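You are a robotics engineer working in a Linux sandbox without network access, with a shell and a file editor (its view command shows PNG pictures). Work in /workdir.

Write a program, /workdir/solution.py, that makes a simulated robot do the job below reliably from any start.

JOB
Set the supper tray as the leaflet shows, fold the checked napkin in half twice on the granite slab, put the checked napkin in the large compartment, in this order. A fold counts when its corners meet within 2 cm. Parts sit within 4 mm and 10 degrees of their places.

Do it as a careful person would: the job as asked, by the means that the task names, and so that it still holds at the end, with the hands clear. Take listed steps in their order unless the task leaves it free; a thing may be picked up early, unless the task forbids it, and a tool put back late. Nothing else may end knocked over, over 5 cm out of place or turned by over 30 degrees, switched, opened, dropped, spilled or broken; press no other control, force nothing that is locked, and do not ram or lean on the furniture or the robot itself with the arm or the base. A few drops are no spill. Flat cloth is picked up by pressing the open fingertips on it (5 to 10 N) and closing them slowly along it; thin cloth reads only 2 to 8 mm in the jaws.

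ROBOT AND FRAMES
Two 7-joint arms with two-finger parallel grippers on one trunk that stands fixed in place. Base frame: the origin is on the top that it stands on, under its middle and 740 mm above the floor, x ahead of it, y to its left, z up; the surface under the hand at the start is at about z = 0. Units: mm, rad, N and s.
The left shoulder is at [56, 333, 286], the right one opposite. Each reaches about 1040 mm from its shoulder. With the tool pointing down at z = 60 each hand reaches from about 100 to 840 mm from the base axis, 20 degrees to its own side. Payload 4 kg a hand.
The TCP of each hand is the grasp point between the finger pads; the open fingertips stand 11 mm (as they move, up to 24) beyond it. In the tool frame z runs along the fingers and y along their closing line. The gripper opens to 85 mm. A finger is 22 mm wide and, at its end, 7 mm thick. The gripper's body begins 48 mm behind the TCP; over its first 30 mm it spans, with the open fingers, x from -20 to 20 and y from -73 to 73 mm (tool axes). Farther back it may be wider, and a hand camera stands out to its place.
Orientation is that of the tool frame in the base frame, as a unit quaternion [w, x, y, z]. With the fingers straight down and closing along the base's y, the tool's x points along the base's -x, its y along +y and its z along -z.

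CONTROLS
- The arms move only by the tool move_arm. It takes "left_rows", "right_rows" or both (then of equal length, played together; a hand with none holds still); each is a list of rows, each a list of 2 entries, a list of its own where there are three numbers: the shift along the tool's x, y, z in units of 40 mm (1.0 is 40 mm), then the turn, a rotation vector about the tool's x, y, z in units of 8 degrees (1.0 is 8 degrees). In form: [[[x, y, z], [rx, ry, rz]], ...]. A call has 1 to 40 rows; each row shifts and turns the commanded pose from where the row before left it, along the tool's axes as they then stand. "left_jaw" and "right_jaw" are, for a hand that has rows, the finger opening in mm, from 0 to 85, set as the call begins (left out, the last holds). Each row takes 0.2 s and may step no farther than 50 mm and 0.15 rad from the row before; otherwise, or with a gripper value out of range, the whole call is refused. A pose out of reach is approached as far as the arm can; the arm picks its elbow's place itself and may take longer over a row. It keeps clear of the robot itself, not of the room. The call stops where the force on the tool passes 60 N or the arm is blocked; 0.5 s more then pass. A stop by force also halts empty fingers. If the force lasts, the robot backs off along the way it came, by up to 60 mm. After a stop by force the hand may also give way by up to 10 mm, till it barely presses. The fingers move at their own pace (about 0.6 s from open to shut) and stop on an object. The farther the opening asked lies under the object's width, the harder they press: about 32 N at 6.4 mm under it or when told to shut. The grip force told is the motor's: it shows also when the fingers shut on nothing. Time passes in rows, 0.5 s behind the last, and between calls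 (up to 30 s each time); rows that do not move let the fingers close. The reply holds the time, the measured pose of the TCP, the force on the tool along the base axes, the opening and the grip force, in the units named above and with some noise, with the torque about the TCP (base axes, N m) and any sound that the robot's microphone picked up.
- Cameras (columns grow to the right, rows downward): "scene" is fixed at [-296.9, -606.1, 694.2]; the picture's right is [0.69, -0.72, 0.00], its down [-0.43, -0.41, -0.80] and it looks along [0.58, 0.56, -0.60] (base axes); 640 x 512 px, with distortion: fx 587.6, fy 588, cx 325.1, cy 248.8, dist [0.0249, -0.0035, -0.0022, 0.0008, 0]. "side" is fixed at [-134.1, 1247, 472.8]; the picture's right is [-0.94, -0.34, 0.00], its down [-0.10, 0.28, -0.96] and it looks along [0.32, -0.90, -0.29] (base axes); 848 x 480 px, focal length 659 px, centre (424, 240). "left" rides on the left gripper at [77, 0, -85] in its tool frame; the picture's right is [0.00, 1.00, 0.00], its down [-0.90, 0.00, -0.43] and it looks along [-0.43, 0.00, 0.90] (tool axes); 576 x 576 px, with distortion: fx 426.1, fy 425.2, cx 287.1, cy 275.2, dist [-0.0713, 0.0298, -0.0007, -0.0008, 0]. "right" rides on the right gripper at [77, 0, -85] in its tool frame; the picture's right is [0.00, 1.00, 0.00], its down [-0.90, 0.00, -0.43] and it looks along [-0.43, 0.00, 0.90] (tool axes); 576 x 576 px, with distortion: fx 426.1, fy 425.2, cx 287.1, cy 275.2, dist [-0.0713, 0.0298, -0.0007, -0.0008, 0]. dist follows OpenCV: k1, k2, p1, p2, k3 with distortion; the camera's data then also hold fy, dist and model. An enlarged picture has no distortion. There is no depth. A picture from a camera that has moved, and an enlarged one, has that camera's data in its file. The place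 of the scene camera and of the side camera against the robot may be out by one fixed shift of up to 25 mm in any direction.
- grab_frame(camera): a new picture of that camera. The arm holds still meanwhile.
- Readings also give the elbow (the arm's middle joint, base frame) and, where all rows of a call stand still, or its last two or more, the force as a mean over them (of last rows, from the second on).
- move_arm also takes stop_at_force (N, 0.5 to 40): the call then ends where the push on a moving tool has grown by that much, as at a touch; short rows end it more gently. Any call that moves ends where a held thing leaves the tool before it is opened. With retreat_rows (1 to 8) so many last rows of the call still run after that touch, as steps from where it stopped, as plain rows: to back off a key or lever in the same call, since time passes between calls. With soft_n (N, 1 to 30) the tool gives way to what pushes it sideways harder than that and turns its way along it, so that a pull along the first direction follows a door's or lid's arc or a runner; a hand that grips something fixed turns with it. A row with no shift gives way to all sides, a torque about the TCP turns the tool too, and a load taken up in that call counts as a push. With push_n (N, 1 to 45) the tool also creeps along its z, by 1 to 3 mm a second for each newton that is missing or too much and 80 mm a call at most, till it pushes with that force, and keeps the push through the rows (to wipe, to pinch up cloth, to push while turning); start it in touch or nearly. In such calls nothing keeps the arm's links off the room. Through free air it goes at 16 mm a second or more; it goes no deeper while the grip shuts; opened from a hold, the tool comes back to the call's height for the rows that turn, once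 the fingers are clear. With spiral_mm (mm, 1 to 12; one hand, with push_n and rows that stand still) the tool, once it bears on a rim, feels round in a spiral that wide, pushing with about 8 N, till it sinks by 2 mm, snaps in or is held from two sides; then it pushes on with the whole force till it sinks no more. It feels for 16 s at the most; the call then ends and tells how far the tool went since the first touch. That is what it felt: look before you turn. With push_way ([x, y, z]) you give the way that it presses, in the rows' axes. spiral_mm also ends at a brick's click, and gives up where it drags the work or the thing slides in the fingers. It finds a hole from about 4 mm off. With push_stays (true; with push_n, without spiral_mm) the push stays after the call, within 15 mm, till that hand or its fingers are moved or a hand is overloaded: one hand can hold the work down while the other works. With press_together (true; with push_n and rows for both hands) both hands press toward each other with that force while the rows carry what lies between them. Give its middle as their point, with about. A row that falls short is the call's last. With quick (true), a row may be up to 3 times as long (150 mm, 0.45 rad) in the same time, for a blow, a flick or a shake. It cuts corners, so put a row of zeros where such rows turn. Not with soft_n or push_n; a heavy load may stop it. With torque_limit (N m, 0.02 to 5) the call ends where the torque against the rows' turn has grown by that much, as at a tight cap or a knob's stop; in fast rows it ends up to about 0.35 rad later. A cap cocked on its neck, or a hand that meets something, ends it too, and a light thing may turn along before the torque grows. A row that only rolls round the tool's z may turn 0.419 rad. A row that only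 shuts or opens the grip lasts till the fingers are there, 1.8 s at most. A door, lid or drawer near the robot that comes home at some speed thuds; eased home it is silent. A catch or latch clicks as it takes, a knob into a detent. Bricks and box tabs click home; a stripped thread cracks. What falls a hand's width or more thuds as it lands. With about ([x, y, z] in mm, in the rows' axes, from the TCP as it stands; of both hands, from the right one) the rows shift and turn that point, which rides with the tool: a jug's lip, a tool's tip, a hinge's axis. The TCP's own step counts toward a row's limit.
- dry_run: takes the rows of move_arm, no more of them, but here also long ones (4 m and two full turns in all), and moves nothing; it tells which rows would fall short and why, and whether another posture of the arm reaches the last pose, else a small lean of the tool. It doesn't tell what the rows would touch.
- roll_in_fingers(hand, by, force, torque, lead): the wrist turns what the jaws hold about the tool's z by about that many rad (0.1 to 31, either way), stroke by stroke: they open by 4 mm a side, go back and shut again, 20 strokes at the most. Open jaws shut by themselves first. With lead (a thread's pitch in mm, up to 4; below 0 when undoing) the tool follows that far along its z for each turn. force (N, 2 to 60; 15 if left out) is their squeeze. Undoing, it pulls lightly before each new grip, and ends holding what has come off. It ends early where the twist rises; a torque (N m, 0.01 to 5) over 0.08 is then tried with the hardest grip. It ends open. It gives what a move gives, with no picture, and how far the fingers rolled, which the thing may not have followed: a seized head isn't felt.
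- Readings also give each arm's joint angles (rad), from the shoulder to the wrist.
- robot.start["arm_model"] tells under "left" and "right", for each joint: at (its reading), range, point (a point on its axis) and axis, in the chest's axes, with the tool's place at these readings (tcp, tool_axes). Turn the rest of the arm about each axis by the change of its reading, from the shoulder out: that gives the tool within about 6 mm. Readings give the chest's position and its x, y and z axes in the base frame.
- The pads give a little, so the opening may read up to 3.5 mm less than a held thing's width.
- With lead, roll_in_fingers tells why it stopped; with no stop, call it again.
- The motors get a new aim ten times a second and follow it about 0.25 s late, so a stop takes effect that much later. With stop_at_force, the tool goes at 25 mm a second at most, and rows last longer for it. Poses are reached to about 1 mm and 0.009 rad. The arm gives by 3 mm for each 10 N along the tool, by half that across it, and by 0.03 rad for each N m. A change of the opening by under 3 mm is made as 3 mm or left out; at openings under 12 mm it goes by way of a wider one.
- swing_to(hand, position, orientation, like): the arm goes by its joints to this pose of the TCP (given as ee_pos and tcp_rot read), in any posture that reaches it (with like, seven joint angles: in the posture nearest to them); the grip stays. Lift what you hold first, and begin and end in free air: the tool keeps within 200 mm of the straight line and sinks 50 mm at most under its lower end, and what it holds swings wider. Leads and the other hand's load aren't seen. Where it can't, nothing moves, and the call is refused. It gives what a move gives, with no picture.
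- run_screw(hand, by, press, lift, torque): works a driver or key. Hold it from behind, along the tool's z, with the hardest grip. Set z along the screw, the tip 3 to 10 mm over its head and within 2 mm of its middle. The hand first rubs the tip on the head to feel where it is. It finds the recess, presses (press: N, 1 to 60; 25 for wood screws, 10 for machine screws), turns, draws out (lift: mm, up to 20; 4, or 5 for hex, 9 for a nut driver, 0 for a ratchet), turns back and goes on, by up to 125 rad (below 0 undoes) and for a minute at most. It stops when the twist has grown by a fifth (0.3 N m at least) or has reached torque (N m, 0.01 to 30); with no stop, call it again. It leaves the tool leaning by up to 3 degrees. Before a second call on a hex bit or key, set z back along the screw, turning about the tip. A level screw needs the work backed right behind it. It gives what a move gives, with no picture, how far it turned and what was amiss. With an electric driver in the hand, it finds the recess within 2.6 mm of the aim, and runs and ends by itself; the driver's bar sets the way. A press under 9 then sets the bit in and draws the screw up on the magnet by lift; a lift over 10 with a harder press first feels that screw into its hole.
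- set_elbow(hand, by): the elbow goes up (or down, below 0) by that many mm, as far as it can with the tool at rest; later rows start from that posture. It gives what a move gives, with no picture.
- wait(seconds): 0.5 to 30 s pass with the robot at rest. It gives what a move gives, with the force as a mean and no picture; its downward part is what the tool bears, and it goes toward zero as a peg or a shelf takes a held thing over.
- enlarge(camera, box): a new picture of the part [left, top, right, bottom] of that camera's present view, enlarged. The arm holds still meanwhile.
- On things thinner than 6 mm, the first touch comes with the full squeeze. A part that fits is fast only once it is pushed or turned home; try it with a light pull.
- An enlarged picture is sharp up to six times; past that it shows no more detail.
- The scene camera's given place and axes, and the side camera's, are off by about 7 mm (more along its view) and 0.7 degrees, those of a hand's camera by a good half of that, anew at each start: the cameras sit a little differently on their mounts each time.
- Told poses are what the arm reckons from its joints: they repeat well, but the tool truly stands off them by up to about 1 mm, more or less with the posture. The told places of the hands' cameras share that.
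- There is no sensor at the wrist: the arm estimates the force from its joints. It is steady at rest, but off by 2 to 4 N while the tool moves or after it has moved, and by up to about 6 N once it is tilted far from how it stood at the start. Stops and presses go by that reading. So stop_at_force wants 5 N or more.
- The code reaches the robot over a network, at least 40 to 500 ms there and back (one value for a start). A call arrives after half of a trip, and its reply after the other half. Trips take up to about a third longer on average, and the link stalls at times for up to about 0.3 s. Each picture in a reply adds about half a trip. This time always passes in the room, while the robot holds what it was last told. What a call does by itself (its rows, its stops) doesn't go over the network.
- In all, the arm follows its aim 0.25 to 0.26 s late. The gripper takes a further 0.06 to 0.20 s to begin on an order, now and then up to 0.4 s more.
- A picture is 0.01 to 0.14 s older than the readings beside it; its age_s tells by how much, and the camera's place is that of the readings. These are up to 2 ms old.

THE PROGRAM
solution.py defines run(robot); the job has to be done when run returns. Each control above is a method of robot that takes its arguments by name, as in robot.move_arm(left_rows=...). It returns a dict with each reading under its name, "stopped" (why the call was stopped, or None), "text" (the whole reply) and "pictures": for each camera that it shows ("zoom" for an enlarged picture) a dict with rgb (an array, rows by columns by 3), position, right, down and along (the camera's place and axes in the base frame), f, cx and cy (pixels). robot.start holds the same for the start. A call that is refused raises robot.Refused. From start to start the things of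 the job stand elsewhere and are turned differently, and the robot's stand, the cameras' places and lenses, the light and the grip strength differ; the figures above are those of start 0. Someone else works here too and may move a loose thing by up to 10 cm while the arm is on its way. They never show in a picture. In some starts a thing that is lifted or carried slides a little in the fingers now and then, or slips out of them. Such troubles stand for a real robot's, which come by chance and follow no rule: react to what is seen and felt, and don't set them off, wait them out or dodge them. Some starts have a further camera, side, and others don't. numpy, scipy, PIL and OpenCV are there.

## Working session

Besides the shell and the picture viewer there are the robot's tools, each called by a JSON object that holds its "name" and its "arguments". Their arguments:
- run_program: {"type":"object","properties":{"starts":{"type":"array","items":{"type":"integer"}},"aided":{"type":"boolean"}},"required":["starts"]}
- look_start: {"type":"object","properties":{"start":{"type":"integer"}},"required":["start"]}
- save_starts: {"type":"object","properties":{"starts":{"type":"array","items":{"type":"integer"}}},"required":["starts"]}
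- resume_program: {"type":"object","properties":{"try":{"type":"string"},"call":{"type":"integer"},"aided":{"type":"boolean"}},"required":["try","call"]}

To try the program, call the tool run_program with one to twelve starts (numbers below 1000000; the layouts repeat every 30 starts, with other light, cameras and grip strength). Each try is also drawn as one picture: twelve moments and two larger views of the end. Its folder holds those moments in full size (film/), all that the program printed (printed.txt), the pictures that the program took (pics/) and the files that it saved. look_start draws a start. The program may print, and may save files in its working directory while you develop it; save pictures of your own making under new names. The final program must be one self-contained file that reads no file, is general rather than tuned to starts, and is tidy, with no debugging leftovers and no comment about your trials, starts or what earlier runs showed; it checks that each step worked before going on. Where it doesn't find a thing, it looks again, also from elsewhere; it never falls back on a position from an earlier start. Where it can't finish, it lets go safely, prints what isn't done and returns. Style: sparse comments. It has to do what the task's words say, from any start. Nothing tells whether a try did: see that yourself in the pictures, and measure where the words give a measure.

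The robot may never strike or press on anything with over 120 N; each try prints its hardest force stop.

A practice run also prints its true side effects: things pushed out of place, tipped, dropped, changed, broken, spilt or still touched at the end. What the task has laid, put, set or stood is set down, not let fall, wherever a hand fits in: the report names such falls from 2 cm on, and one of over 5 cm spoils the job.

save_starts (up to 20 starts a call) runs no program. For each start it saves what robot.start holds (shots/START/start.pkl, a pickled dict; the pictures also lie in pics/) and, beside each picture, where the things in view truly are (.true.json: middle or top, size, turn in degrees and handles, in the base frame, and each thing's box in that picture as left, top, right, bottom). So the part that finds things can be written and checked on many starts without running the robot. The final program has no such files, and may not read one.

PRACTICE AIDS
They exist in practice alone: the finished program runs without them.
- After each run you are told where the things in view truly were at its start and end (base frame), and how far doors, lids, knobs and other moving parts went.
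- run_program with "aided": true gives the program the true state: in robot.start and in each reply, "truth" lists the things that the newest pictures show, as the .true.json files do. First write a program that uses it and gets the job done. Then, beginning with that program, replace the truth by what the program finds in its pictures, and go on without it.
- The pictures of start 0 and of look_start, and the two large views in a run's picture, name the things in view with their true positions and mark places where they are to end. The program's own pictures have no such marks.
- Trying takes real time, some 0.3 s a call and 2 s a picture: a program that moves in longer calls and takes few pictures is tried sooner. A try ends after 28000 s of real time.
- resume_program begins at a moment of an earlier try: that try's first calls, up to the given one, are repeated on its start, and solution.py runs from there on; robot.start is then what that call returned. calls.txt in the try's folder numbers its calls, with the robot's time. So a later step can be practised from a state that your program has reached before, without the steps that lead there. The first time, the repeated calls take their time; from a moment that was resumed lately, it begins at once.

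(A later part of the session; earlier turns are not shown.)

```bash
cd /workdir; wc -l dev/*.py; cat dev/g_napkin.py
```

```text
   442 dev/a_motion.py
   233 dev/b_view.py
    84 dev/c_cloth.py
   235 dev/d_parts.py
   108 dev/e_setting.py
   242 dev/f_table.py
   220 dev/g_napkin.py
    15 dev/h_run.py
    39 dev/kin_test.py
     1 dev/v1.py
    38 dev/x1.py
    69 dev/x10.py
    54 dev/x11.py
    57 dev/x12.py
    54 dev/x13.py
    44 dev/x14.py
    60 dev/x15.py
    66 dev/x16.py
    70 dev/x17.py
    66 dev/x18.py
    64 dev/x19.py
    23 dev/x2.py
     5 dev/x20.py
    51 dev/x21.py
     5 dev/x22.py
    15 dev/x3.py
    15 dev/x4.py
    20 dev/x5.py
    26 dev/x6.py
    31 dev/x7.py
    37 dev/x8.py
    30 dev/x9.py
   192 dev/xl.py
    91 dev/xlib.py
    49 dev/xm.py
   130 dev/xn.py
    49 dev/xp.py
    82 dev/y0.py
    15 dev/y1.py
    21 dev/y2.py
     7 dev/y3.py
     4 dev/y4.py
     6 dev/y5.py
    18 dev/y6.py
   104 dev/yq.py
    54 dev/z0.py
     4 dev/z1.py
     4 dev/z2.py
    24 dev/z3.py
    45 dev/z4.py
     2 dev/z5.py
    16 dev/z6.py
  3436 total


CLOTH = SLAB_TOP + 1.5
LOW = ("table", "clutter")
TUNE = dict(a=45, phi=32, p=122, eu=0, ev=15, h=15, last=0, k=2, tilt=38, tend=30, rise=48, press1=35, a2=68, phi2=0, p2=80, ev2=21, eu2=3, h2=15, rise2=52,
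            theta=42, want=10.5, dforce=4, jut=12, deep=12, tend3=25, land=54, press=48, jaw3=40, g3=70, end2=1, L=0)
LANDINGS = [((190, 190, 9), (150, 148, 15), (70, 62, 30), (25, 32, 25), (0, 14, 25)),
            ((190, 190, 0), (150, 148, 0), (80, 72, 5), (40, 40, 12), (12, 22, 22), (0, 14, 28)),
            ((190, 190, 9), (150, 150, 15), (70, 105, 25), (25, 62, 35), (5, 32, 35), (0, 14, 30))]


def tips_at(point, facing, flip, tilt=0.0):
    """Shut fingertips at a point, closing along `facing`; with a tilt the wrist goes ahead that way."""
    r = turn(way(facing + 90), tilt) @ tool(facing + flip)
    return point - TIP * r[:, 2], r


def scoop(foot, inward, jut, flip, jaw, deep):
    """The way of a finger that slips under the jutting cloth and lifts it off the slab."""
    lean = TUNE['theta']
    r = tips_at(foot, heading(inward), flip, -lean)[1]
    low = 7 * np.sin(np.radians(lean)) + 0.5
    lift = jaw / 2 * (np.cos(np.radians(lean)) * inward + np.sin(np.radians(lean)) * UP) - reach_of_tips(jaw) * r[:, 2]
    return [(at(foot + far * inward, z) + lift, r) for far, z in ((-jut - 9, 60), (-jut - 9, low), (-1, low), (0, low + 9.5), (deep, low + 9.5))]


class Napkin:
    """Folds the napkin and lays it in the tray."""

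    def __init__(self, table):
        self.table, self.room = table, table.room
        self.hand = table.nearest(table.slab)[0]
        self.outline = self.view = None

    def look(self, near, distance, z):
        self.table.use(self.hand)
        for turned, farther in ((0, 0), (45, 70), (0, 140)):
            with suppress(Trouble):
                self.view = self.hand.look_at(at(near, z), distance + farther, self.room.tray[2] + turned + np.arange(0, 360, 90))
                self.outline = see_napkin(self.view, at(near, z))
                if self.outline and self.outline.whole:
                    return self.outline
                near = self.outline.centre if self.outline else near
        raise Trouble("the napkin wasn't seen whole")

    def corner(self, *ways):
        return at(max(self.outline.corners, key=lambda corner: corner @ sum(ways)), 0)

    def edge(self, near, inward):
        return at(self.outline.edge(near, inward), 0)

    def squared(self, direction):
        """The direction of the outline's sides that is nearest to this one."""
        return way(self.outline.yaw + 90 * np.round(wrap(heading(direction) - self.outline.yaw) / 90))

    def see_rim(self, reach):
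        view = copy(self.view)
        view.free = view.free.copy()
        view.hide(self.outline.points)
        self.rim, self.inward = see_rim(view, self.rim, self.inward, reach) or (self.rim, self.inward)

    def survey(self):
        centre = at(self.look(self.table.slab, 520, CLOTH).centre, 0)
        far, middle = way(self.room.tray[2]), way(self.room.tray[2] + (-90 if self.hand.side == "left" else 90))
        outer = scoop(centre - 193 * middle - 100 * far, middle, 10, 90, 24, 4)[1]
        self.inward, self.aside = (middle, far) if self.hand.chain.stretch(outer) < 0.6 else (far, middle)
        self.rim = centre - 193 * self.inward
        TUNE.update(dict(eu=2, ev2=14, eu2=-3, jut=14) if self.inward is far else dict(eu=-4, ev2=23, eu2=3, jut=12))
        self.see_rim(32)

    def drag(self, point, shift, alongs, spins=(0,)):
        """Draws and turns the cloth with two fingertips that stand in line with one of `alongs`."""
        hand, tip, options = self.hand, reach_of_tips(80), []
        for along, flip, spin in product(alongs, (90, -90), spins):
            marks = [(0, 45), (0, 3), (0.33, 0), (0.67, 0), (1, 0), (1, 45)]
            path = [(at(point + share * shift, CLOTH + tip + z), tool(heading(along) + flip + share * spin)) for share, z in marks]
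            options.append((abs(hand.polar(path[0])[3] - hand.polar(hand.pose)[3]) / 900, path))
        best = hand.easiest(options, 80, LOW)
        if best is None:
            raise Trouble("the napkin is out of reach")
        path = best[1]
        hand.travel(path, jaw=80)
        hand.move(path[1:2], step=20)
        force = float(np.clip(TUNE['dforce'] + hand.read("ft_force")[2], 3, 14))
        hand.stay(3, push_n=force)
        for _ in range(3):
            rest = [(at(p, hand.pose[0][2]), r) for p, r in path[2:5]]
            if not hand.move(rest, step=8, settle=1, push_n=force) or norm(hand.pose[0] - rest[0][0]) > norm(hand.pose[0] - point):
                break
        hand.move([raised(hand.pose, 45)], step=25)

    def swivel(self, side, length, leeway):
        """Turns the cloth till that side of it faces the slab's edge, and takes it to where the edge is reached best."""
        chain, inward = self.hand.chain, self.inward
        centre, spin = at(self.outline.centre, 0), wrap(heading(-inward) - heading(self.squared(side)))

        def strain(spot):
            poses = [scoop(spot, inward, 10, 90, 24, 4)[1], tips_at(spot + 30 * inward, 0, 0), tips_at(spot + 300 * inward, heading(inward), 0, 20)]
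            return max(map(chain.stretch, poses)) + norm(spot - self.rim) / 1000

        goal = min((self.rim + by * self.aside for by in np.linspace(-leeway, leeway, 9)), key=strain) + (length / 2 + 15) * inward
        self.drag(centre, goal - centre, [way(self.outline.yaw), way(self.outline.yaw + 90)], [spin] + [spin - 360 * np.sign(spin)] * bool(abs(spin) > 135))
        self.look(goal, 330 + length / 2.3, CLOTH + 2)
        self.note('turned', yaw=round(wrap(4 * (self.outline.yaw - heading(self.inward))) / 4, 1))

    def draw_over(self, side, inset, want, z, press):
        """Draws the cloth till it juts over the slab's edge, `inset` from a corner; gives that spot and the jut."""
        for left in range(4, -1, -1):
            self.see_rim(6)
            inward = self.inward
            corner, other = self.corner(-inward, side), self.corner(-inward, -side)
            grip = self.edge(corner + inset * unit(other - corner), inward)
            jut, spin = (self.rim - grip) @ inward, wrap(heading(inward) - heading(self.squared(inward)))
            if abs(jut - want) < 2 and abs(spin) < 3 or not left:
                return grip + jut * inward, jut
            point = self.edge((corner + other) / 2, inward) + press * inward
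            shift = ((self.rim - point - turn(UP, spin) @ (grip - point)) @ inward - want) * inward
            self.drag(point, shift, [np.cross(UP, inward)], [spin])
            self.look(at(self.outline.centre, 0) + shift - 30 * inward, 470 + 50 * (z == CLOTH), z)

    def carry(self, options, jaw, name, spare=LOW):
        hand = self.hand
        best = hand.easiest(options, jaw, spare)
        if best is None:
            raise Trouble("the napkin's edge is out of reach")
        path = best[1]
        hand.travel(path, jaw=jaw)
        self.note('before' + name)
        hand.move(path[1:2], step=15, settle=1)
        hand.move(path[2:5], step=3)
        hand.stay(jaw=0)
        self.note('shut' + name, gap=hand.gap, eased=round(float(best[0]), 2), f=best[2:] or None)
        if hand.gap > 6:
            hand.stay(jaw=jaw)
            hand.stay(jaw=0)
            self.note('shut' + name, gap=hand.gap)
        if name == '3' and hand.gap < 2.45:
            hand.stay(jaw=jaw)
            hand.move(path[3:0:-1] + path[:1], step=6)
            raise Trouble('missed')
        if name == '3':
            hand.move(path[5:8], step=25)
            self.note('up', gap=hand.gap)
            path = path[3:]
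            while len(path) > 6:
                hand.move(path[5:6], step=25); self.note('mid'); path = path[1:]
        stop = hand.move(path[5:], step=25)
        self.note('held' + name, gap=hand.gap, stop=stop)
        hand.stay(jaw=22)
        p, r = hand.pose
        hand.move([(p + 8 * UP - 12 * r[:, 2], r), (p + 70 * UP - 25 * r[:, 2], r)], step=25)

    def note(self, *a, **k):
        pass

    def fold(self, side, inset, slant, pivot, z, name):
        """Takes an edge near a corner and peels it off slantwise, so that the other corner turns over too, then swings it square."""
        n = name.strip('1')
        foot, jut = self.draw_over(side, inset, TUNE['want'], z, TUNE['press' + '1' * (not n)])
        inward = self.inward
        start, target = self.corner(side, -inward), self.corner(side, inward)
        aside = unit(self.corner(-side, -inward) - start + self.corner(-side, inward) - target)
        sign = np.sign(np.cross(inward, aside)[2])
        ahead = sign * np.cross(aside, UP)
        k, tilt, rise = TUNE['k'], TUNE['tilt'], TUNE['rise' + n]
        length = (target - foot) @ ahead - (foot - start) @ ahead - TUNE['ev' + n] + 10
        pivot = length / 2 * ahead + (pivot - inset) * aside
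        drift = ((target - start) @ aside + TUNE['eu' + n]) * aside
        facing, skew = heading(ahead), wrap(heading(ahead) - heading(inward))
        normal = way(facing + sign * slant)
        marks = [(28 * ahead, 0.6 * rise, sign * 0.2 * k * slant, -22),
                 (60 * way(facing + sign * slant / 2), rise, sign * 0.55 * k * slant, 5),
                 ((pivot @ normal) * normal, rise, sign * 0.9 * k * slant, 0.8 * tilt)]
        for share in np.linspace(0, 1, 7):
            normal = way(facing + sign * slant * (1 - share))
            marks.append((2 * (0.96 + 0.04 * share) * (pivot @ normal) * normal + share * drift, TUNE['h' + n] + 10 * (share == 0),
                          sign * (k * slant * (1 - share) + TUNE['last'] * share) + 2 * skew, min(tilt, TUNE['tend'] + 45 * (1 - share))))
        options = []
        for flip, lean in product((90, -90), (40, 34, 28, 22)):
            path, wanted = scoop(foot, inward, jut, flip, 24, 4), []
            for shift, height, yaw, tilt in marks:
                yaw += heading(inward)
                wanted.append(tips_at(at(foot + shift, z + height), yaw, flip, min(tilt, lean / max(way(yaw - self.room.tray[2])[0], 0.1))))
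            wanted = subdivide(path[-1], wanted, 50, 0.25)
            path += [self.hand.chain.eased(pose) for pose in wanted]
            options.append(((40 - lean) / 30 + max(norm(a[1][:, 2] - b[1][:, 2]) for a, b in zip(wanted, path[5:])), path))
        self.carry(options, 24, name)
        return at(self.outline.centre, 0) + 80 * inward

    def first_fold(self):
        self.survey()
        self.note('flat')
        self.look(self.fold(-self.aside, TUNE['a'], TUNE['phi'], TUNE['p'], CLOTH, '1'), 470, CLOTH + 2.5)

    def second_fold(self):
        self.loose = -TUNE['end2'] * self.aside
        self.swivel(self.loose, 323, 60)
        self.look(self.fold(self.loose, TUNE['a2'], TUNE['phi2'], TUNE['p2'], CLOTH + 1.5, '2'), 380, CLOTH + 6)

    def put_away(self):
        """Takes the folded napkin by its loose edges, lets it hang and trails it into the compartment."""
        box = self.room.on_tray(COMPARTMENT)
        self.swivel(self.inward, 160, 80)
        self.lay(box, self.room.tray[2] + np.array([90, 0, -90, 180]))
        self.look(box, 330, TRAY_FLOOR + 7)

    def lay(self, box, facings):
        hand = self.hand
        grip, jut = self.draw_over(-self.loose, TUNE['g3'], TUNE['jut'], CLOTH + 2, TUNE['press'])
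        inward, options = self.inward, []
        offset = (grip - at(self.outline.centre, 0)) @ np.cross(UP, -inward)
        for facing, flip in product(facings, (90, -90)):
            end, back = box + TUNE['land'] * way(facing) + offset * way(facing + 90), -way(facing)
            path = scoop(grip, inward, jut, -flip, TUNE['jaw3'], TUNE['deep'])
            path += [hand.chain.eased(tips_at(at(grip + far * inward, z), heading(-inward), flip, tilt))
                     for far, z, tilt in ((15, 60, 35), (45, 120, 20), (90, 195, 0))]
            path += [hand.chain.eased(tips_at(at(end + far * back, z + box[2]), facing, flip, tilt)) for far, z, tilt in LANDINGS[TUNE['L']]]
            if min(norm((p - hand.chain.base)[:2]) for p, _ in subdivide(path[7], path[8:], 40)) > 190:
                options.append((abs(wrap(facing - heading(-inward))) / 400, path, round(facing)))
        self.carry(options, TUNE['jaw3'], '3', LOW + ("tray",))
```

```bash
cd /workdir; cat dev/a_motion.py; cat dev/h_run.py
```

```text
from contextlib import suppress
from copy import copy
from functools import lru_cache, partial
from itertools import product

import cv2
import numpy as np
from scipy import ndimage
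from scipy.spatial.transform import Rotation

UP = np.array([0.0, 0.0, 1.0])
TOOL_DOWN = np.diag([-1.0, 1.0, -1.0])
STILL = [[0.0, 0.0, 0.0], [0.0, 0.0, 0.0]]
TIP = 24.0  # closed fingertips beyond the TCP
CAMERA = np.array([77.0, 0.0, -85.0])
MOUNT_GIVE = (2.5, 2.5, 7.0, 0.3, 0.3, 0.3)
CAMERA_AXES = Rotation.from_matrix(np.array([[0, 1, 0], [-0.903, 0, -0.43], [-0.43, 0, 0.903]]).T).as_matrix()

# The tray in its own frame: x runs toward the rings, y toward the largest of them.
TRAY = (165.0, 140.0, 18.0)
TRAY_FLOOR, TRAY_WALL, RING_TOP = 6.0, 6.0, 16.2
RINGS = {"cup": (105.0, 88.0, 36.4), "dish": (105.0, 5.0, 27.0),
         "salt": (86.0, -58.0, 22.5), "pepper": (128.0, -105.0, 22.5)}
WALLS = [(162, 0, 3, 140), (-162, 0, 3, 140), (0, 137, 165, 3), (0, -137, 165, 3),
         (48.5, 0, 2.5, 140), (-58, -76.5, 106, 2.5)]  # middles and half sizes
SPOON_PLACE = (-61.0, -107.0)
COMPARTMENT = (-56.0, 31.0)
SLAB_TOP = 8.0
CLUTTER_TOP = 36.0
LEAFLET = 210  # half its width


class Trouble(Exception):
    """A step that did not work out."""


def unit(v):
    v = np.asarray(v, float)
    return v / max(np.linalg.norm(v), 1e-9)


def norm(v):
    return float(np.linalg.norm(v))


def at(xy, z):
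    return np.array([xy[0], xy[1], z], float)


def heading(v):
    return float(np.degrees(np.arctan2(v[1], v[0])))


def way(degrees):
    return np.array([np.cos(np.radians(degrees)), np.sin(np.radians(degrees)), 0.0])


def wrap(degrees):
    return (degrees + 180.0) % 360.0 - 180.0


def turn(axis, degrees):
    return Rotation.from_rotvec(unit(axis) * np.radians(degrees)).as_matrix()


def tool(yaw, pitch=0.0):
    """Fingers down with the camera facing `yaw`; pitch swings the fingertips that way."""
    return turn(UP, yaw) @ turn([0, -1, 0], pitch) @ TOOL_DOWN


def upright(r):
    """The same turn about the vertical, without its lean."""
    return turn(np.cross(r[:, 2], UP), np.degrees(np.arccos(min(r[2, 2], 1.0)))) @ r


def compose(a, b):
    return a[0] + a[1] @ b[0], a[1] @ b[1]


def inverse(pose):
    return -pose[1].T @ pose[0], pose[1].T


def raised(pose, by):
    return pose[0] + by * UP, pose[1]


def reach_of_tips(gap):
    return float(np.interp(gap, [0, 20, 40, 60, 85], [23.7, 23.9, 21.9, 18.5, 10.6]))


def disc(radius):
    return cv2.getStructuringElement(cv2.MORPH_ELLIPSE, (2 * radius + 1,) * 2)


def hand_boxes(gap):
    """Fingers, linkage, palm, camera and wrist as boxes in the tool frame."""
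    tip, half = reach_of_tips(gap), gap / 2
    finger = [((-11, 11), (half, half + 7.5), (tip - 17, tip)),
              ((-12, 12), (half, half + 19), (tip - 42, tip - 17)),
              ((-19, 19), (half * 0.6, 46 + half * 0.64), (-80, tip - 42))]
    mirrored = [(x, (-y[1], -y[0]), z) for x, y, z in finger]
    return finger + mirrored + [((-32, 32), (-42, 42), (-150, -58)), ((45, 112), (-28, 28), (-135, -68)),
                                ((-46, 46), (-46, 46), (-350, -150)), ((40, 90), (-46, 46), (-190, -140))]


@lru_cache(maxsize=None)
def hand_points(gap):
    points = []
    for box in hand_boxes(gap):
        step = 8 if box[2][1] > -20 else 14 if box[2][1] > -50 else 28
        lines = [np.linspace(a, b, int(np.ceil((b - a) / step)) + 1) for a, b in box]
        points += [p for p in product(*lines) if any(v in ends for v, ends in zip(p, box))]
    return np.array(points)


def between(a, b, count):
    shares = np.arange(1, count + 1)[:, None] / count
    turns = Rotation.from_rotvec(shares * Rotation.from_matrix(a[1].T @ b[1]).as_rotvec()).as_matrix()
    return list(zip(a[0] + shares * (b[0] - a[0]), a[1] @ turns))


def subdivide(pose, poses, step, twist=0.13):
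    """The poses with enough others between them to keep each step short."""
    out = []
    for a, b in zip([pose] + poses, poses):
        angle = np.arccos(np.clip((np.sum(a[1] * b[1]) - 1) / 2, -1, 1))
        out += between(a, b, int(max(1, np.ceil(norm(b[0] - a[0]) / step), np.ceil(angle / twist))))
    return out


def rows_through(pose, poses):
    rows = []
    for (p0, r0), (p, r) in zip([pose] + poses, poses):
        spin = np.degrees(Rotation.from_matrix(r0.T @ r).as_rotvec())
        rows.append([(r0.T @ (p - p0) / 40).tolist(), (spin / 8).tolist()])
    return rows


class Room:
    """What the hands have to keep clear of."""

    def __init__(self):
        self.posts = {"trunk": [((0, 0), 52, 115), ((48, 11), 26, 115), ((48, -11), 26, 115), ((-50, 0), 70, 900)]}
        self.leaflets = []
        self.tray = self.clutter = None

    def on_tray(self, xy, z=0.0):
        return at(self.tray, z) + turn(UP, self.tray[2]) @ at(xy, 0)

    def level(self, point):
        return TRAY_FLOOR * np.all(np.abs((point - at(self.tray, 0)) @ turn(UP, self.tray[2]))[:2] < TRAY[:2])

    def over_tray(self, points):
        """The distance to the tray's walls."""
        local = (points - at(self.tray, 0)) @ turn(UP, self.tray[2])
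        aside = np.min([np.maximum(np.abs(local[..., 0] - x) - a, np.abs(local[..., 1] - y) - b)
                        for x, y, a, b in WALLS], axis=0)
        return np.maximum(aside, local[..., 2] - TRAY[2])

    def distance(self, points, spare=()):
        x, y, z = points[..., 0], points[..., 1], points[..., 2]
        found = [np.maximum(np.hypot(x - place[0], y - place[1]) - radius, z - top)
                 for name, posts in self.posts.items() if name not in spare for place, radius, top in posts]
        for foot, yaw in self.leaflets:
            back, aside = (points - foot) @ way(yaw), np.abs((points - foot) @ way(yaw + 90))
            found += [np.maximum.reduce([0.44 * z - 0.9 * back, aside - LEAFLET - 6, z - 268]) - 6, 185 - back]
        if self.tray is not None and "tray" not in spare:
            local = np.abs((points - at(self.tray, 0)) @ turn(UP, self.tray[2]))
            found.append(np.maximum.reduce([local[..., 0] - TRAY[0], local[..., 1] - TRAY[1], z - TRAY[2]]))
        if self.clutter is not None and "clutter" not in spare:
            corner, step, away = self.clutter
            cells = np.clip(np.rint((points[..., :2] - corner) / step).astype(int), 0, np.array(away.shape) - 1)
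            found.append(np.maximum(away[cells[..., 0], cells[..., 1]], z - CLUTTER_TOP))
        found.append(z + 999 if "table" in spare else z - 11)
        return np.minimum.reduce(found)

    def clearance(self, poses, gap, spare=(), load=None):
        shape = hand_points(int(np.ceil(gap / 5) * 5))
        shape = shape if load is None else np.vstack([shape, load])
        return min(float(self.distance(shape @ r.T + p, spare).min()) for p, r in poses)


class Chain:
    """Kinematics of one arm, for many postures at once."""

    def __init__(self, start, side):
        model = start["arm_model"][side]
        origin, chest = np.array(start["chest position"]), np.array(start["chest axes"])
        self.rest = np.array(model["at"])
        self.limits = np.array(model["range"])
        self.points = np.array(model["point"]) @ chest + origin
        self.axes = np.array([unit(a) for a in model["axis"]]) @ chest
        self.tcp = np.array(model["tcp"]) @ chest + origin
        self.frame = Rotation.from_matrix((np.array(model["tool_axes"]) @ chest).T).as_matrix()
        self.skews = [np.cross(np.eye(3), a) for a in self.axes]
        self.base, self.shoulder = self.points[:2]

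    def forward(self, q):
        r, t = np.tile(np.eye(3), (len(q), 1, 1)), np.zeros((len(q), 3))
        points, axes = np.zeros((2, len(q), 7, 3))
        for i, k in enumerate(self.skews):
            points[:, i], axes[:, i] = r @ self.points[i] + t, r @ self.axes[i]
            d = (q[:, i] - self.rest[i])[:, None, None]
            r = r @ (np.eye(3) + np.sin(d) * k + (1 - np.cos(d)) * (k @ k))
            t = points[:, i] - r @ self.points[i]
        return r @ self.tcp + t, r @ self.frame, points, axes

    def approach(self, q, pose, rounds):
        """Least joint motion toward a pose, as the arm's own controller goes."""
        for i in range(rounds + 1):
            p, r, points, axes = self.forward(q)
            error = np.hstack([(pose[0] - p) / 300,
                               Rotation.from_matrix(pose[1] @ r.transpose(0, 2, 1)).as_rotvec()])
            if i == rounds:
                return q, np.linalg.norm(error, axis=1) * 300, points
            jac = np.concatenate([np.cross(axes, p[:, None] - points) / 300, axes], axis=2)
            gram = jac.transpose(0, 2, 1) @ jac + 1e-4 * np.eye(6)
            dq = (jac @ np.linalg.solve(gram, error[..., None]))[..., 0]
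            q = q + dq / np.maximum(1, np.abs(dq).max(axis=1, keepdims=True) / 0.4)

    def strain(self, q, miss, points):
        """0 for an easy posture; 1 and more is not to be used."""
        room = np.minimum(q - self.limits[:, 0], self.limits[:, 1] - q)
        room[:, 3] = np.minimum(room[:, 3], (q[:, 3] - 0.25) / 2)
        tight = np.array([0.35, 0.25, 0.35, 0.03, 0.35, 0.08, 0.35])
        easy = np.array([0.9, 0.8, 0.9, 0.14, 0.9, 0.3, 0.8])
        joints = np.clip((easy - room) / (easy - tight), 0, None).max(axis=1)
        elbow = np.clip((520 - points[:, 3, 2]) / 260, 0, None)
        return np.maximum.reduce([joints, elbow, np.clip(miss / 2 - 0.5, 0, None)])

    def stretch(self, pose):
        """A quick guess at the strain, from the wrist's distance to the shoulder."""
        span = norm(pose[0] - 310 * pose[1][:, 2] - self.shoulder)
        return max((330 - span) / 85, (span - 620) / 95, 0)

    def eased(self, pose):
        """The pose, leant about the fingertips no more than the arm's length asks for."""
        tip, back = pose[0] + TIP * pose[1][:, 2], -pose[1][:, 2]
        home, length = self.shoulder - tip, 310 + TIP
        span = np.clip(norm(length * back - home), 262, 702)
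        wanted = np.arccos(np.clip((home @ home + length ** 2 - span ** 2) / (2 * length * norm(home)), -1, 1))
        r = turn(np.cross(home, back), np.degrees(wanted - np.arccos(unit(home) @ back))) @ pose[1]
        return tip - TIP * r[:, 2], r

    def postures(self, pose):
        wrist = pose[0] - 310 * pose[1][:, 2] - self.base
        lean = heading(np.cross(self.axes[1], UP))
        q1 = self.rest[0] + np.radians(wrap(heading(wrist) - lean)) * np.sign(self.axes[0, 2])
        seeds = np.array([[q1 + 0.5 * s * k, 0.6, s, 1.6, 0.0, q6, q7] for s, k in
                          ((0, 0), (0.7, 1), (0.7, -1), (-0.7, 1), (-0.7, -1))
                          for q6 in (0.9, -0.4) for q7 in (-1.5, 1.5)])
        q, miss, points = self.approach(seeds, pose, 22)
        q = np.radians(wrap(np.degrees(q)))
        return q[(self.strain(q, miss, points) < 1) & (q[:, 1] > -0.6)]

    def follow(self, q, poses, spare=0):
        """The worst strain on the way through the poses but the first few, from each posture in q."""
        worst = np.zeros(len(q))
        for i, pose in enumerate(poses):
            before = q
            q, miss, points = self.approach(q, pose, 2)
            if i < min(spare, len(poses) - 1):
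                continue
            jump = np.clip(np.abs(q - before).max(axis=1) / 0.35 - 1, 0, None)
            worst = np.maximum.reduce([worst, self.strain(q, miss, points), jump])
            if worst.min() >= 1:
                break
        return worst

    def plan(self, poses, near):
        """The posture from which the poses are followed best, and its strain."""
        q = self.postures(poses[0])
        if not len(q):
            return None, np.inf
        strain = self.follow(q, subdivide(poses[0], poses, 40))
        rank = strain + 0.02 * np.linalg.norm(q - near, axis=1) + 0.08 * np.abs(q[:, 2]) + 9 * (strain >= 1)
        best = int(np.argmin(rank))
        return q[best], float(strain[best])


class Hand:
    """One arm with its gripper and camera."""

    def __init__(self, robot, readings, room, side):
        self.robot, self.readings, self.room, self.side = robot, readings, room, side
        self.chain = Chain(robot.start, side)
        self.mount, self.wood, self.calibrated = np.zeros(6), None, False
        room.posts[side] = [(self.chain.base, 55, 360)]

    def read(self, name):
        return np.array(self.readings[f"{self.side}_{name}"], float)

    @property
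    def pose(self):
        w, x, y, z = self.read("tcp_rot")
        return self.read("ee_pos"), Rotation.from_quat([x, y, z, w]).as_matrix()

    @property
    def joints(self):
        return self.read("joint angles")

    @property
    def gap(self):
        return float(self.read("finger_gap"))

    def call(self, control, **arguments):
        reply = getattr(self.robot, control)(**arguments)
        self.readings.update(reply)
        return reply

    def rows(self, rows, jaw=None, **options):
        if jaw is not None:
            options[f"{self.side}_jaw"] = float(np.clip(jaw, 0, 85))
        return self.call("move_arm", **{f"{self.side}_rows": rows}, **options)

    def stay(self, count=1, **options):
        return self.rows([STILL] * count, **options)

    def move(self, poses, step=40.0, settle=0, twist=0.13, **options):
        """Through the poses in straight lines; returns why it was stopped, or None."""
        rows = rows_through(self.pose, subdivide(self.pose, poses, step, twist)) + [STILL] * settle
        for i in range(0, len(rows), 40):
            reply = self.rows(rows[i:i + 40], **options)
            if reply["stopped"]:
                return reply["stopped"]
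            if "out of reach" in reply["text"] and norm(self.pose[0] - poses[-1][0]) > 4:
                return "out of reach"
        return None

    def swing(self, pose, q):
        x, y, z, w = Rotation.from_matrix(pose[1]).as_quat()
        try:
            return not self.call("swing_to", hand=self.side, position=pose[0].tolist(),
                                 orientation=[w, x, y, z], like=q.tolist())["stopped"]
        except self.robot.Refused:
            return False

    def polar(self, pose):
        """A pose as seen from the arm's base: bearing, radius, height, yaw and lean."""
        p, r = pose
        bearing = heading(p - self.chain.base)
        r = turn(UP, -bearing) @ r
        lean = unit(np.cross(r[:, 2], UP)) * np.degrees(np.arccos(np.clip(-r[2, 2], -1, 1)))
        yaw = heading((turn(lean, -norm(lean)) @ r)[:, 0])
        return np.array([bearing, norm((p - self.chain.base)[:2]), p[2], yaw, lean[0], lean[1]])

    def cartesian(self, polar):
        bearing, radius, z, yaw, *lean = polar
        return (at(self.chain.base + radius * way(bearing), z),
                turn(UP, bearing) @ turn([*lean, 0], norm(lean)) @ tool(yaw + 180))

    def arc(self, a, b):
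        count = int(np.abs((b - a) / [8, 80, 80, 20, 12, 12]).max()) + 1
        return [self.cartesian(a + (b - a) * i / count) for i in range(count + 1)]

    def travel(self, poses, jaw=None):
        """Takes the empty hand to the first pose, in a posture that can follow the others."""
        gap = max(self.gap, jaw or 0)
        here, there = self.polar(self.pose), self.polar(poses[0])
        limit = np.clip(self.chain.plan(poses, self.joints)[1] + 0.15, 0.6, 0.97)
        margin = min(15, self.room.clearance([self.pose, poses[0]], gap) - 2)

        def over(polar, z, radii=None):
            radius, lean = (polar[1], polar[4:]) if radii is None else (np.clip(polar[1], *radii), (0, 0))
            return np.array([polar[0], radius, max(z, polar[2]), polar[3], *lean])

        def free(path):
            return self.room.clearance(subdivide(path[0], path, 30), gap) > margin

        def climbs(polar):
            paths = [self.arc(over(polar, min(polar[2] + 70, 190)), over(polar, 350, radii))
                     for radii in ((340, 480), (250, 480), (0, 600))]
            paths.append([self.cartesian(over(polar, 200))])
            return [path for path in paths if free([self.cartesian(polar)] + path)]

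        outs, backs = climbs(here), [path[::-1] + poses[:1] for path in climbs(there)]
        paths = [self.arc(over(here, z), over(there, z)) + poses[:1] for z in (100, 150, 230, 330)]
        paths += [out + self.arc(self.polar(out[-1]), self.polar(back[0])) + back for out, back in zip(outs[:1], backs)]
        for path in paths:
            steps = subdivide(self.pose, path + poses[1:], 40)
            if free([self.pose] + path) and self.chain.follow(self.joints[None], steps, 3)[0] < limit:
                break
        else:
            plans = [(*self.chain.plan(back + poses[1:], self.joints), back) for back in backs]
            plans = [plan for plan in plans if plan[0] is not None]
            if not outs or not plans:
                raise Trouble("no free way for the arm")
            q, _, path = min(plans, key=lambda plan: max(plan[1], 0.99))
            self.move(outs[0])
            for yaw in (0, 90, -90, None):
                if self.swing(path[0], q):
                    break
                if yaw is None:
                    raise Trouble("the arm can't swing there")
                between = self.cartesian([np.clip((here[0] + there[0]) / 2, -45, 45), 420, 400, yaw, 0, 0])
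                self.swing(between, self.chain.plan([between], (q + self.joints) / 2)[0])
        stop = self.move(path, step=45, jaw=jaw)
        if stop:
            raise Trouble(f"the arm was stopped on its way: {stop}")

    def park(self):
        rest = self.cartesian([105 if self.side == "left" else -105, 400, 350, 0, 0, 0])
        if norm(self.pose[0] - rest[0]) > 30:
            self.travel([rest])

    def back_off(self, jaw, by):
        """Opens the fingers where they are and takes them straight up."""
        self.stay(jaw=jaw)
        self.move([raised(self.pose, by)], step=20)

    def easiest(self, options, gap, spare=(), margin=4.0):
        """Of (cost, poses, ...) options the best one that is free and in reach, or None."""
        best, least = None, np.inf
        for option in sorted(options, key=lambda o: o[0]):
            if option[0] >= least:
                break
            if self.room.clearance(option[1], gap, spare) > margin:
                strain = self.chain.plan(option[1], self.joints)[1]
                if strain < 0.95 and option[0] + max(strain - 0.3, 0) < least:
                    best, least = option, option[0] + max(strain - 0.3, 0)
        return best

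    def picture(self):
        return View(self.call("grab_frame", camera=self.side)["pictures"][self.side], self)

    def look_at(self, target, distance, yaws=range(0, 360, 30), leans=(0, 12, 25, 40), raise_by=12.0):
        """A picture with the target above the fingers, from as nearly overhead as can be."""
        aside = np.cross(UP, unit(at(target - self.chain.base, 0)))
        options = []
        for yaw, lean, sign in product(yaws, leans, (-1, 1)):
            if lean or sign > 0:
                tilt = turn(aside, sign * lean)
                r = tilt @ tool(yaw, raise_by - 25.5)
                p = target + distance * tilt[:, 2] - r @ CAMERA
                spin = abs(self.polar((p, r))[3] - self.polar(self.pose)[3])
                options.append((lean / 60 + spin / 900, [(p, r)]))
        best = self.easiest(options, 85, margin=22)
        if best is None:
            raise Trouble("no place to look from")
        self.travel(best[1], jaw=85)
        return self.picture()


def run(robot):
    table = Table(robot)
    steps = [("look over the table", table.get_bearings)]
    steps += [(f"set the {part.name}", partial(table.set_part, part)) for part in table.parts]
    for done, (_, step) in enumerate(steps):
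        try:
            step()
        except (Trouble, robot.Refused) as trouble:
            print(f"Stopped: {trouble}. Not done:", ", ".join(name for name, _ in steps[done:]))
            break
    for hand in table.hands:
        with suppress(Trouble, robot.Refused):
            hand.park()
```

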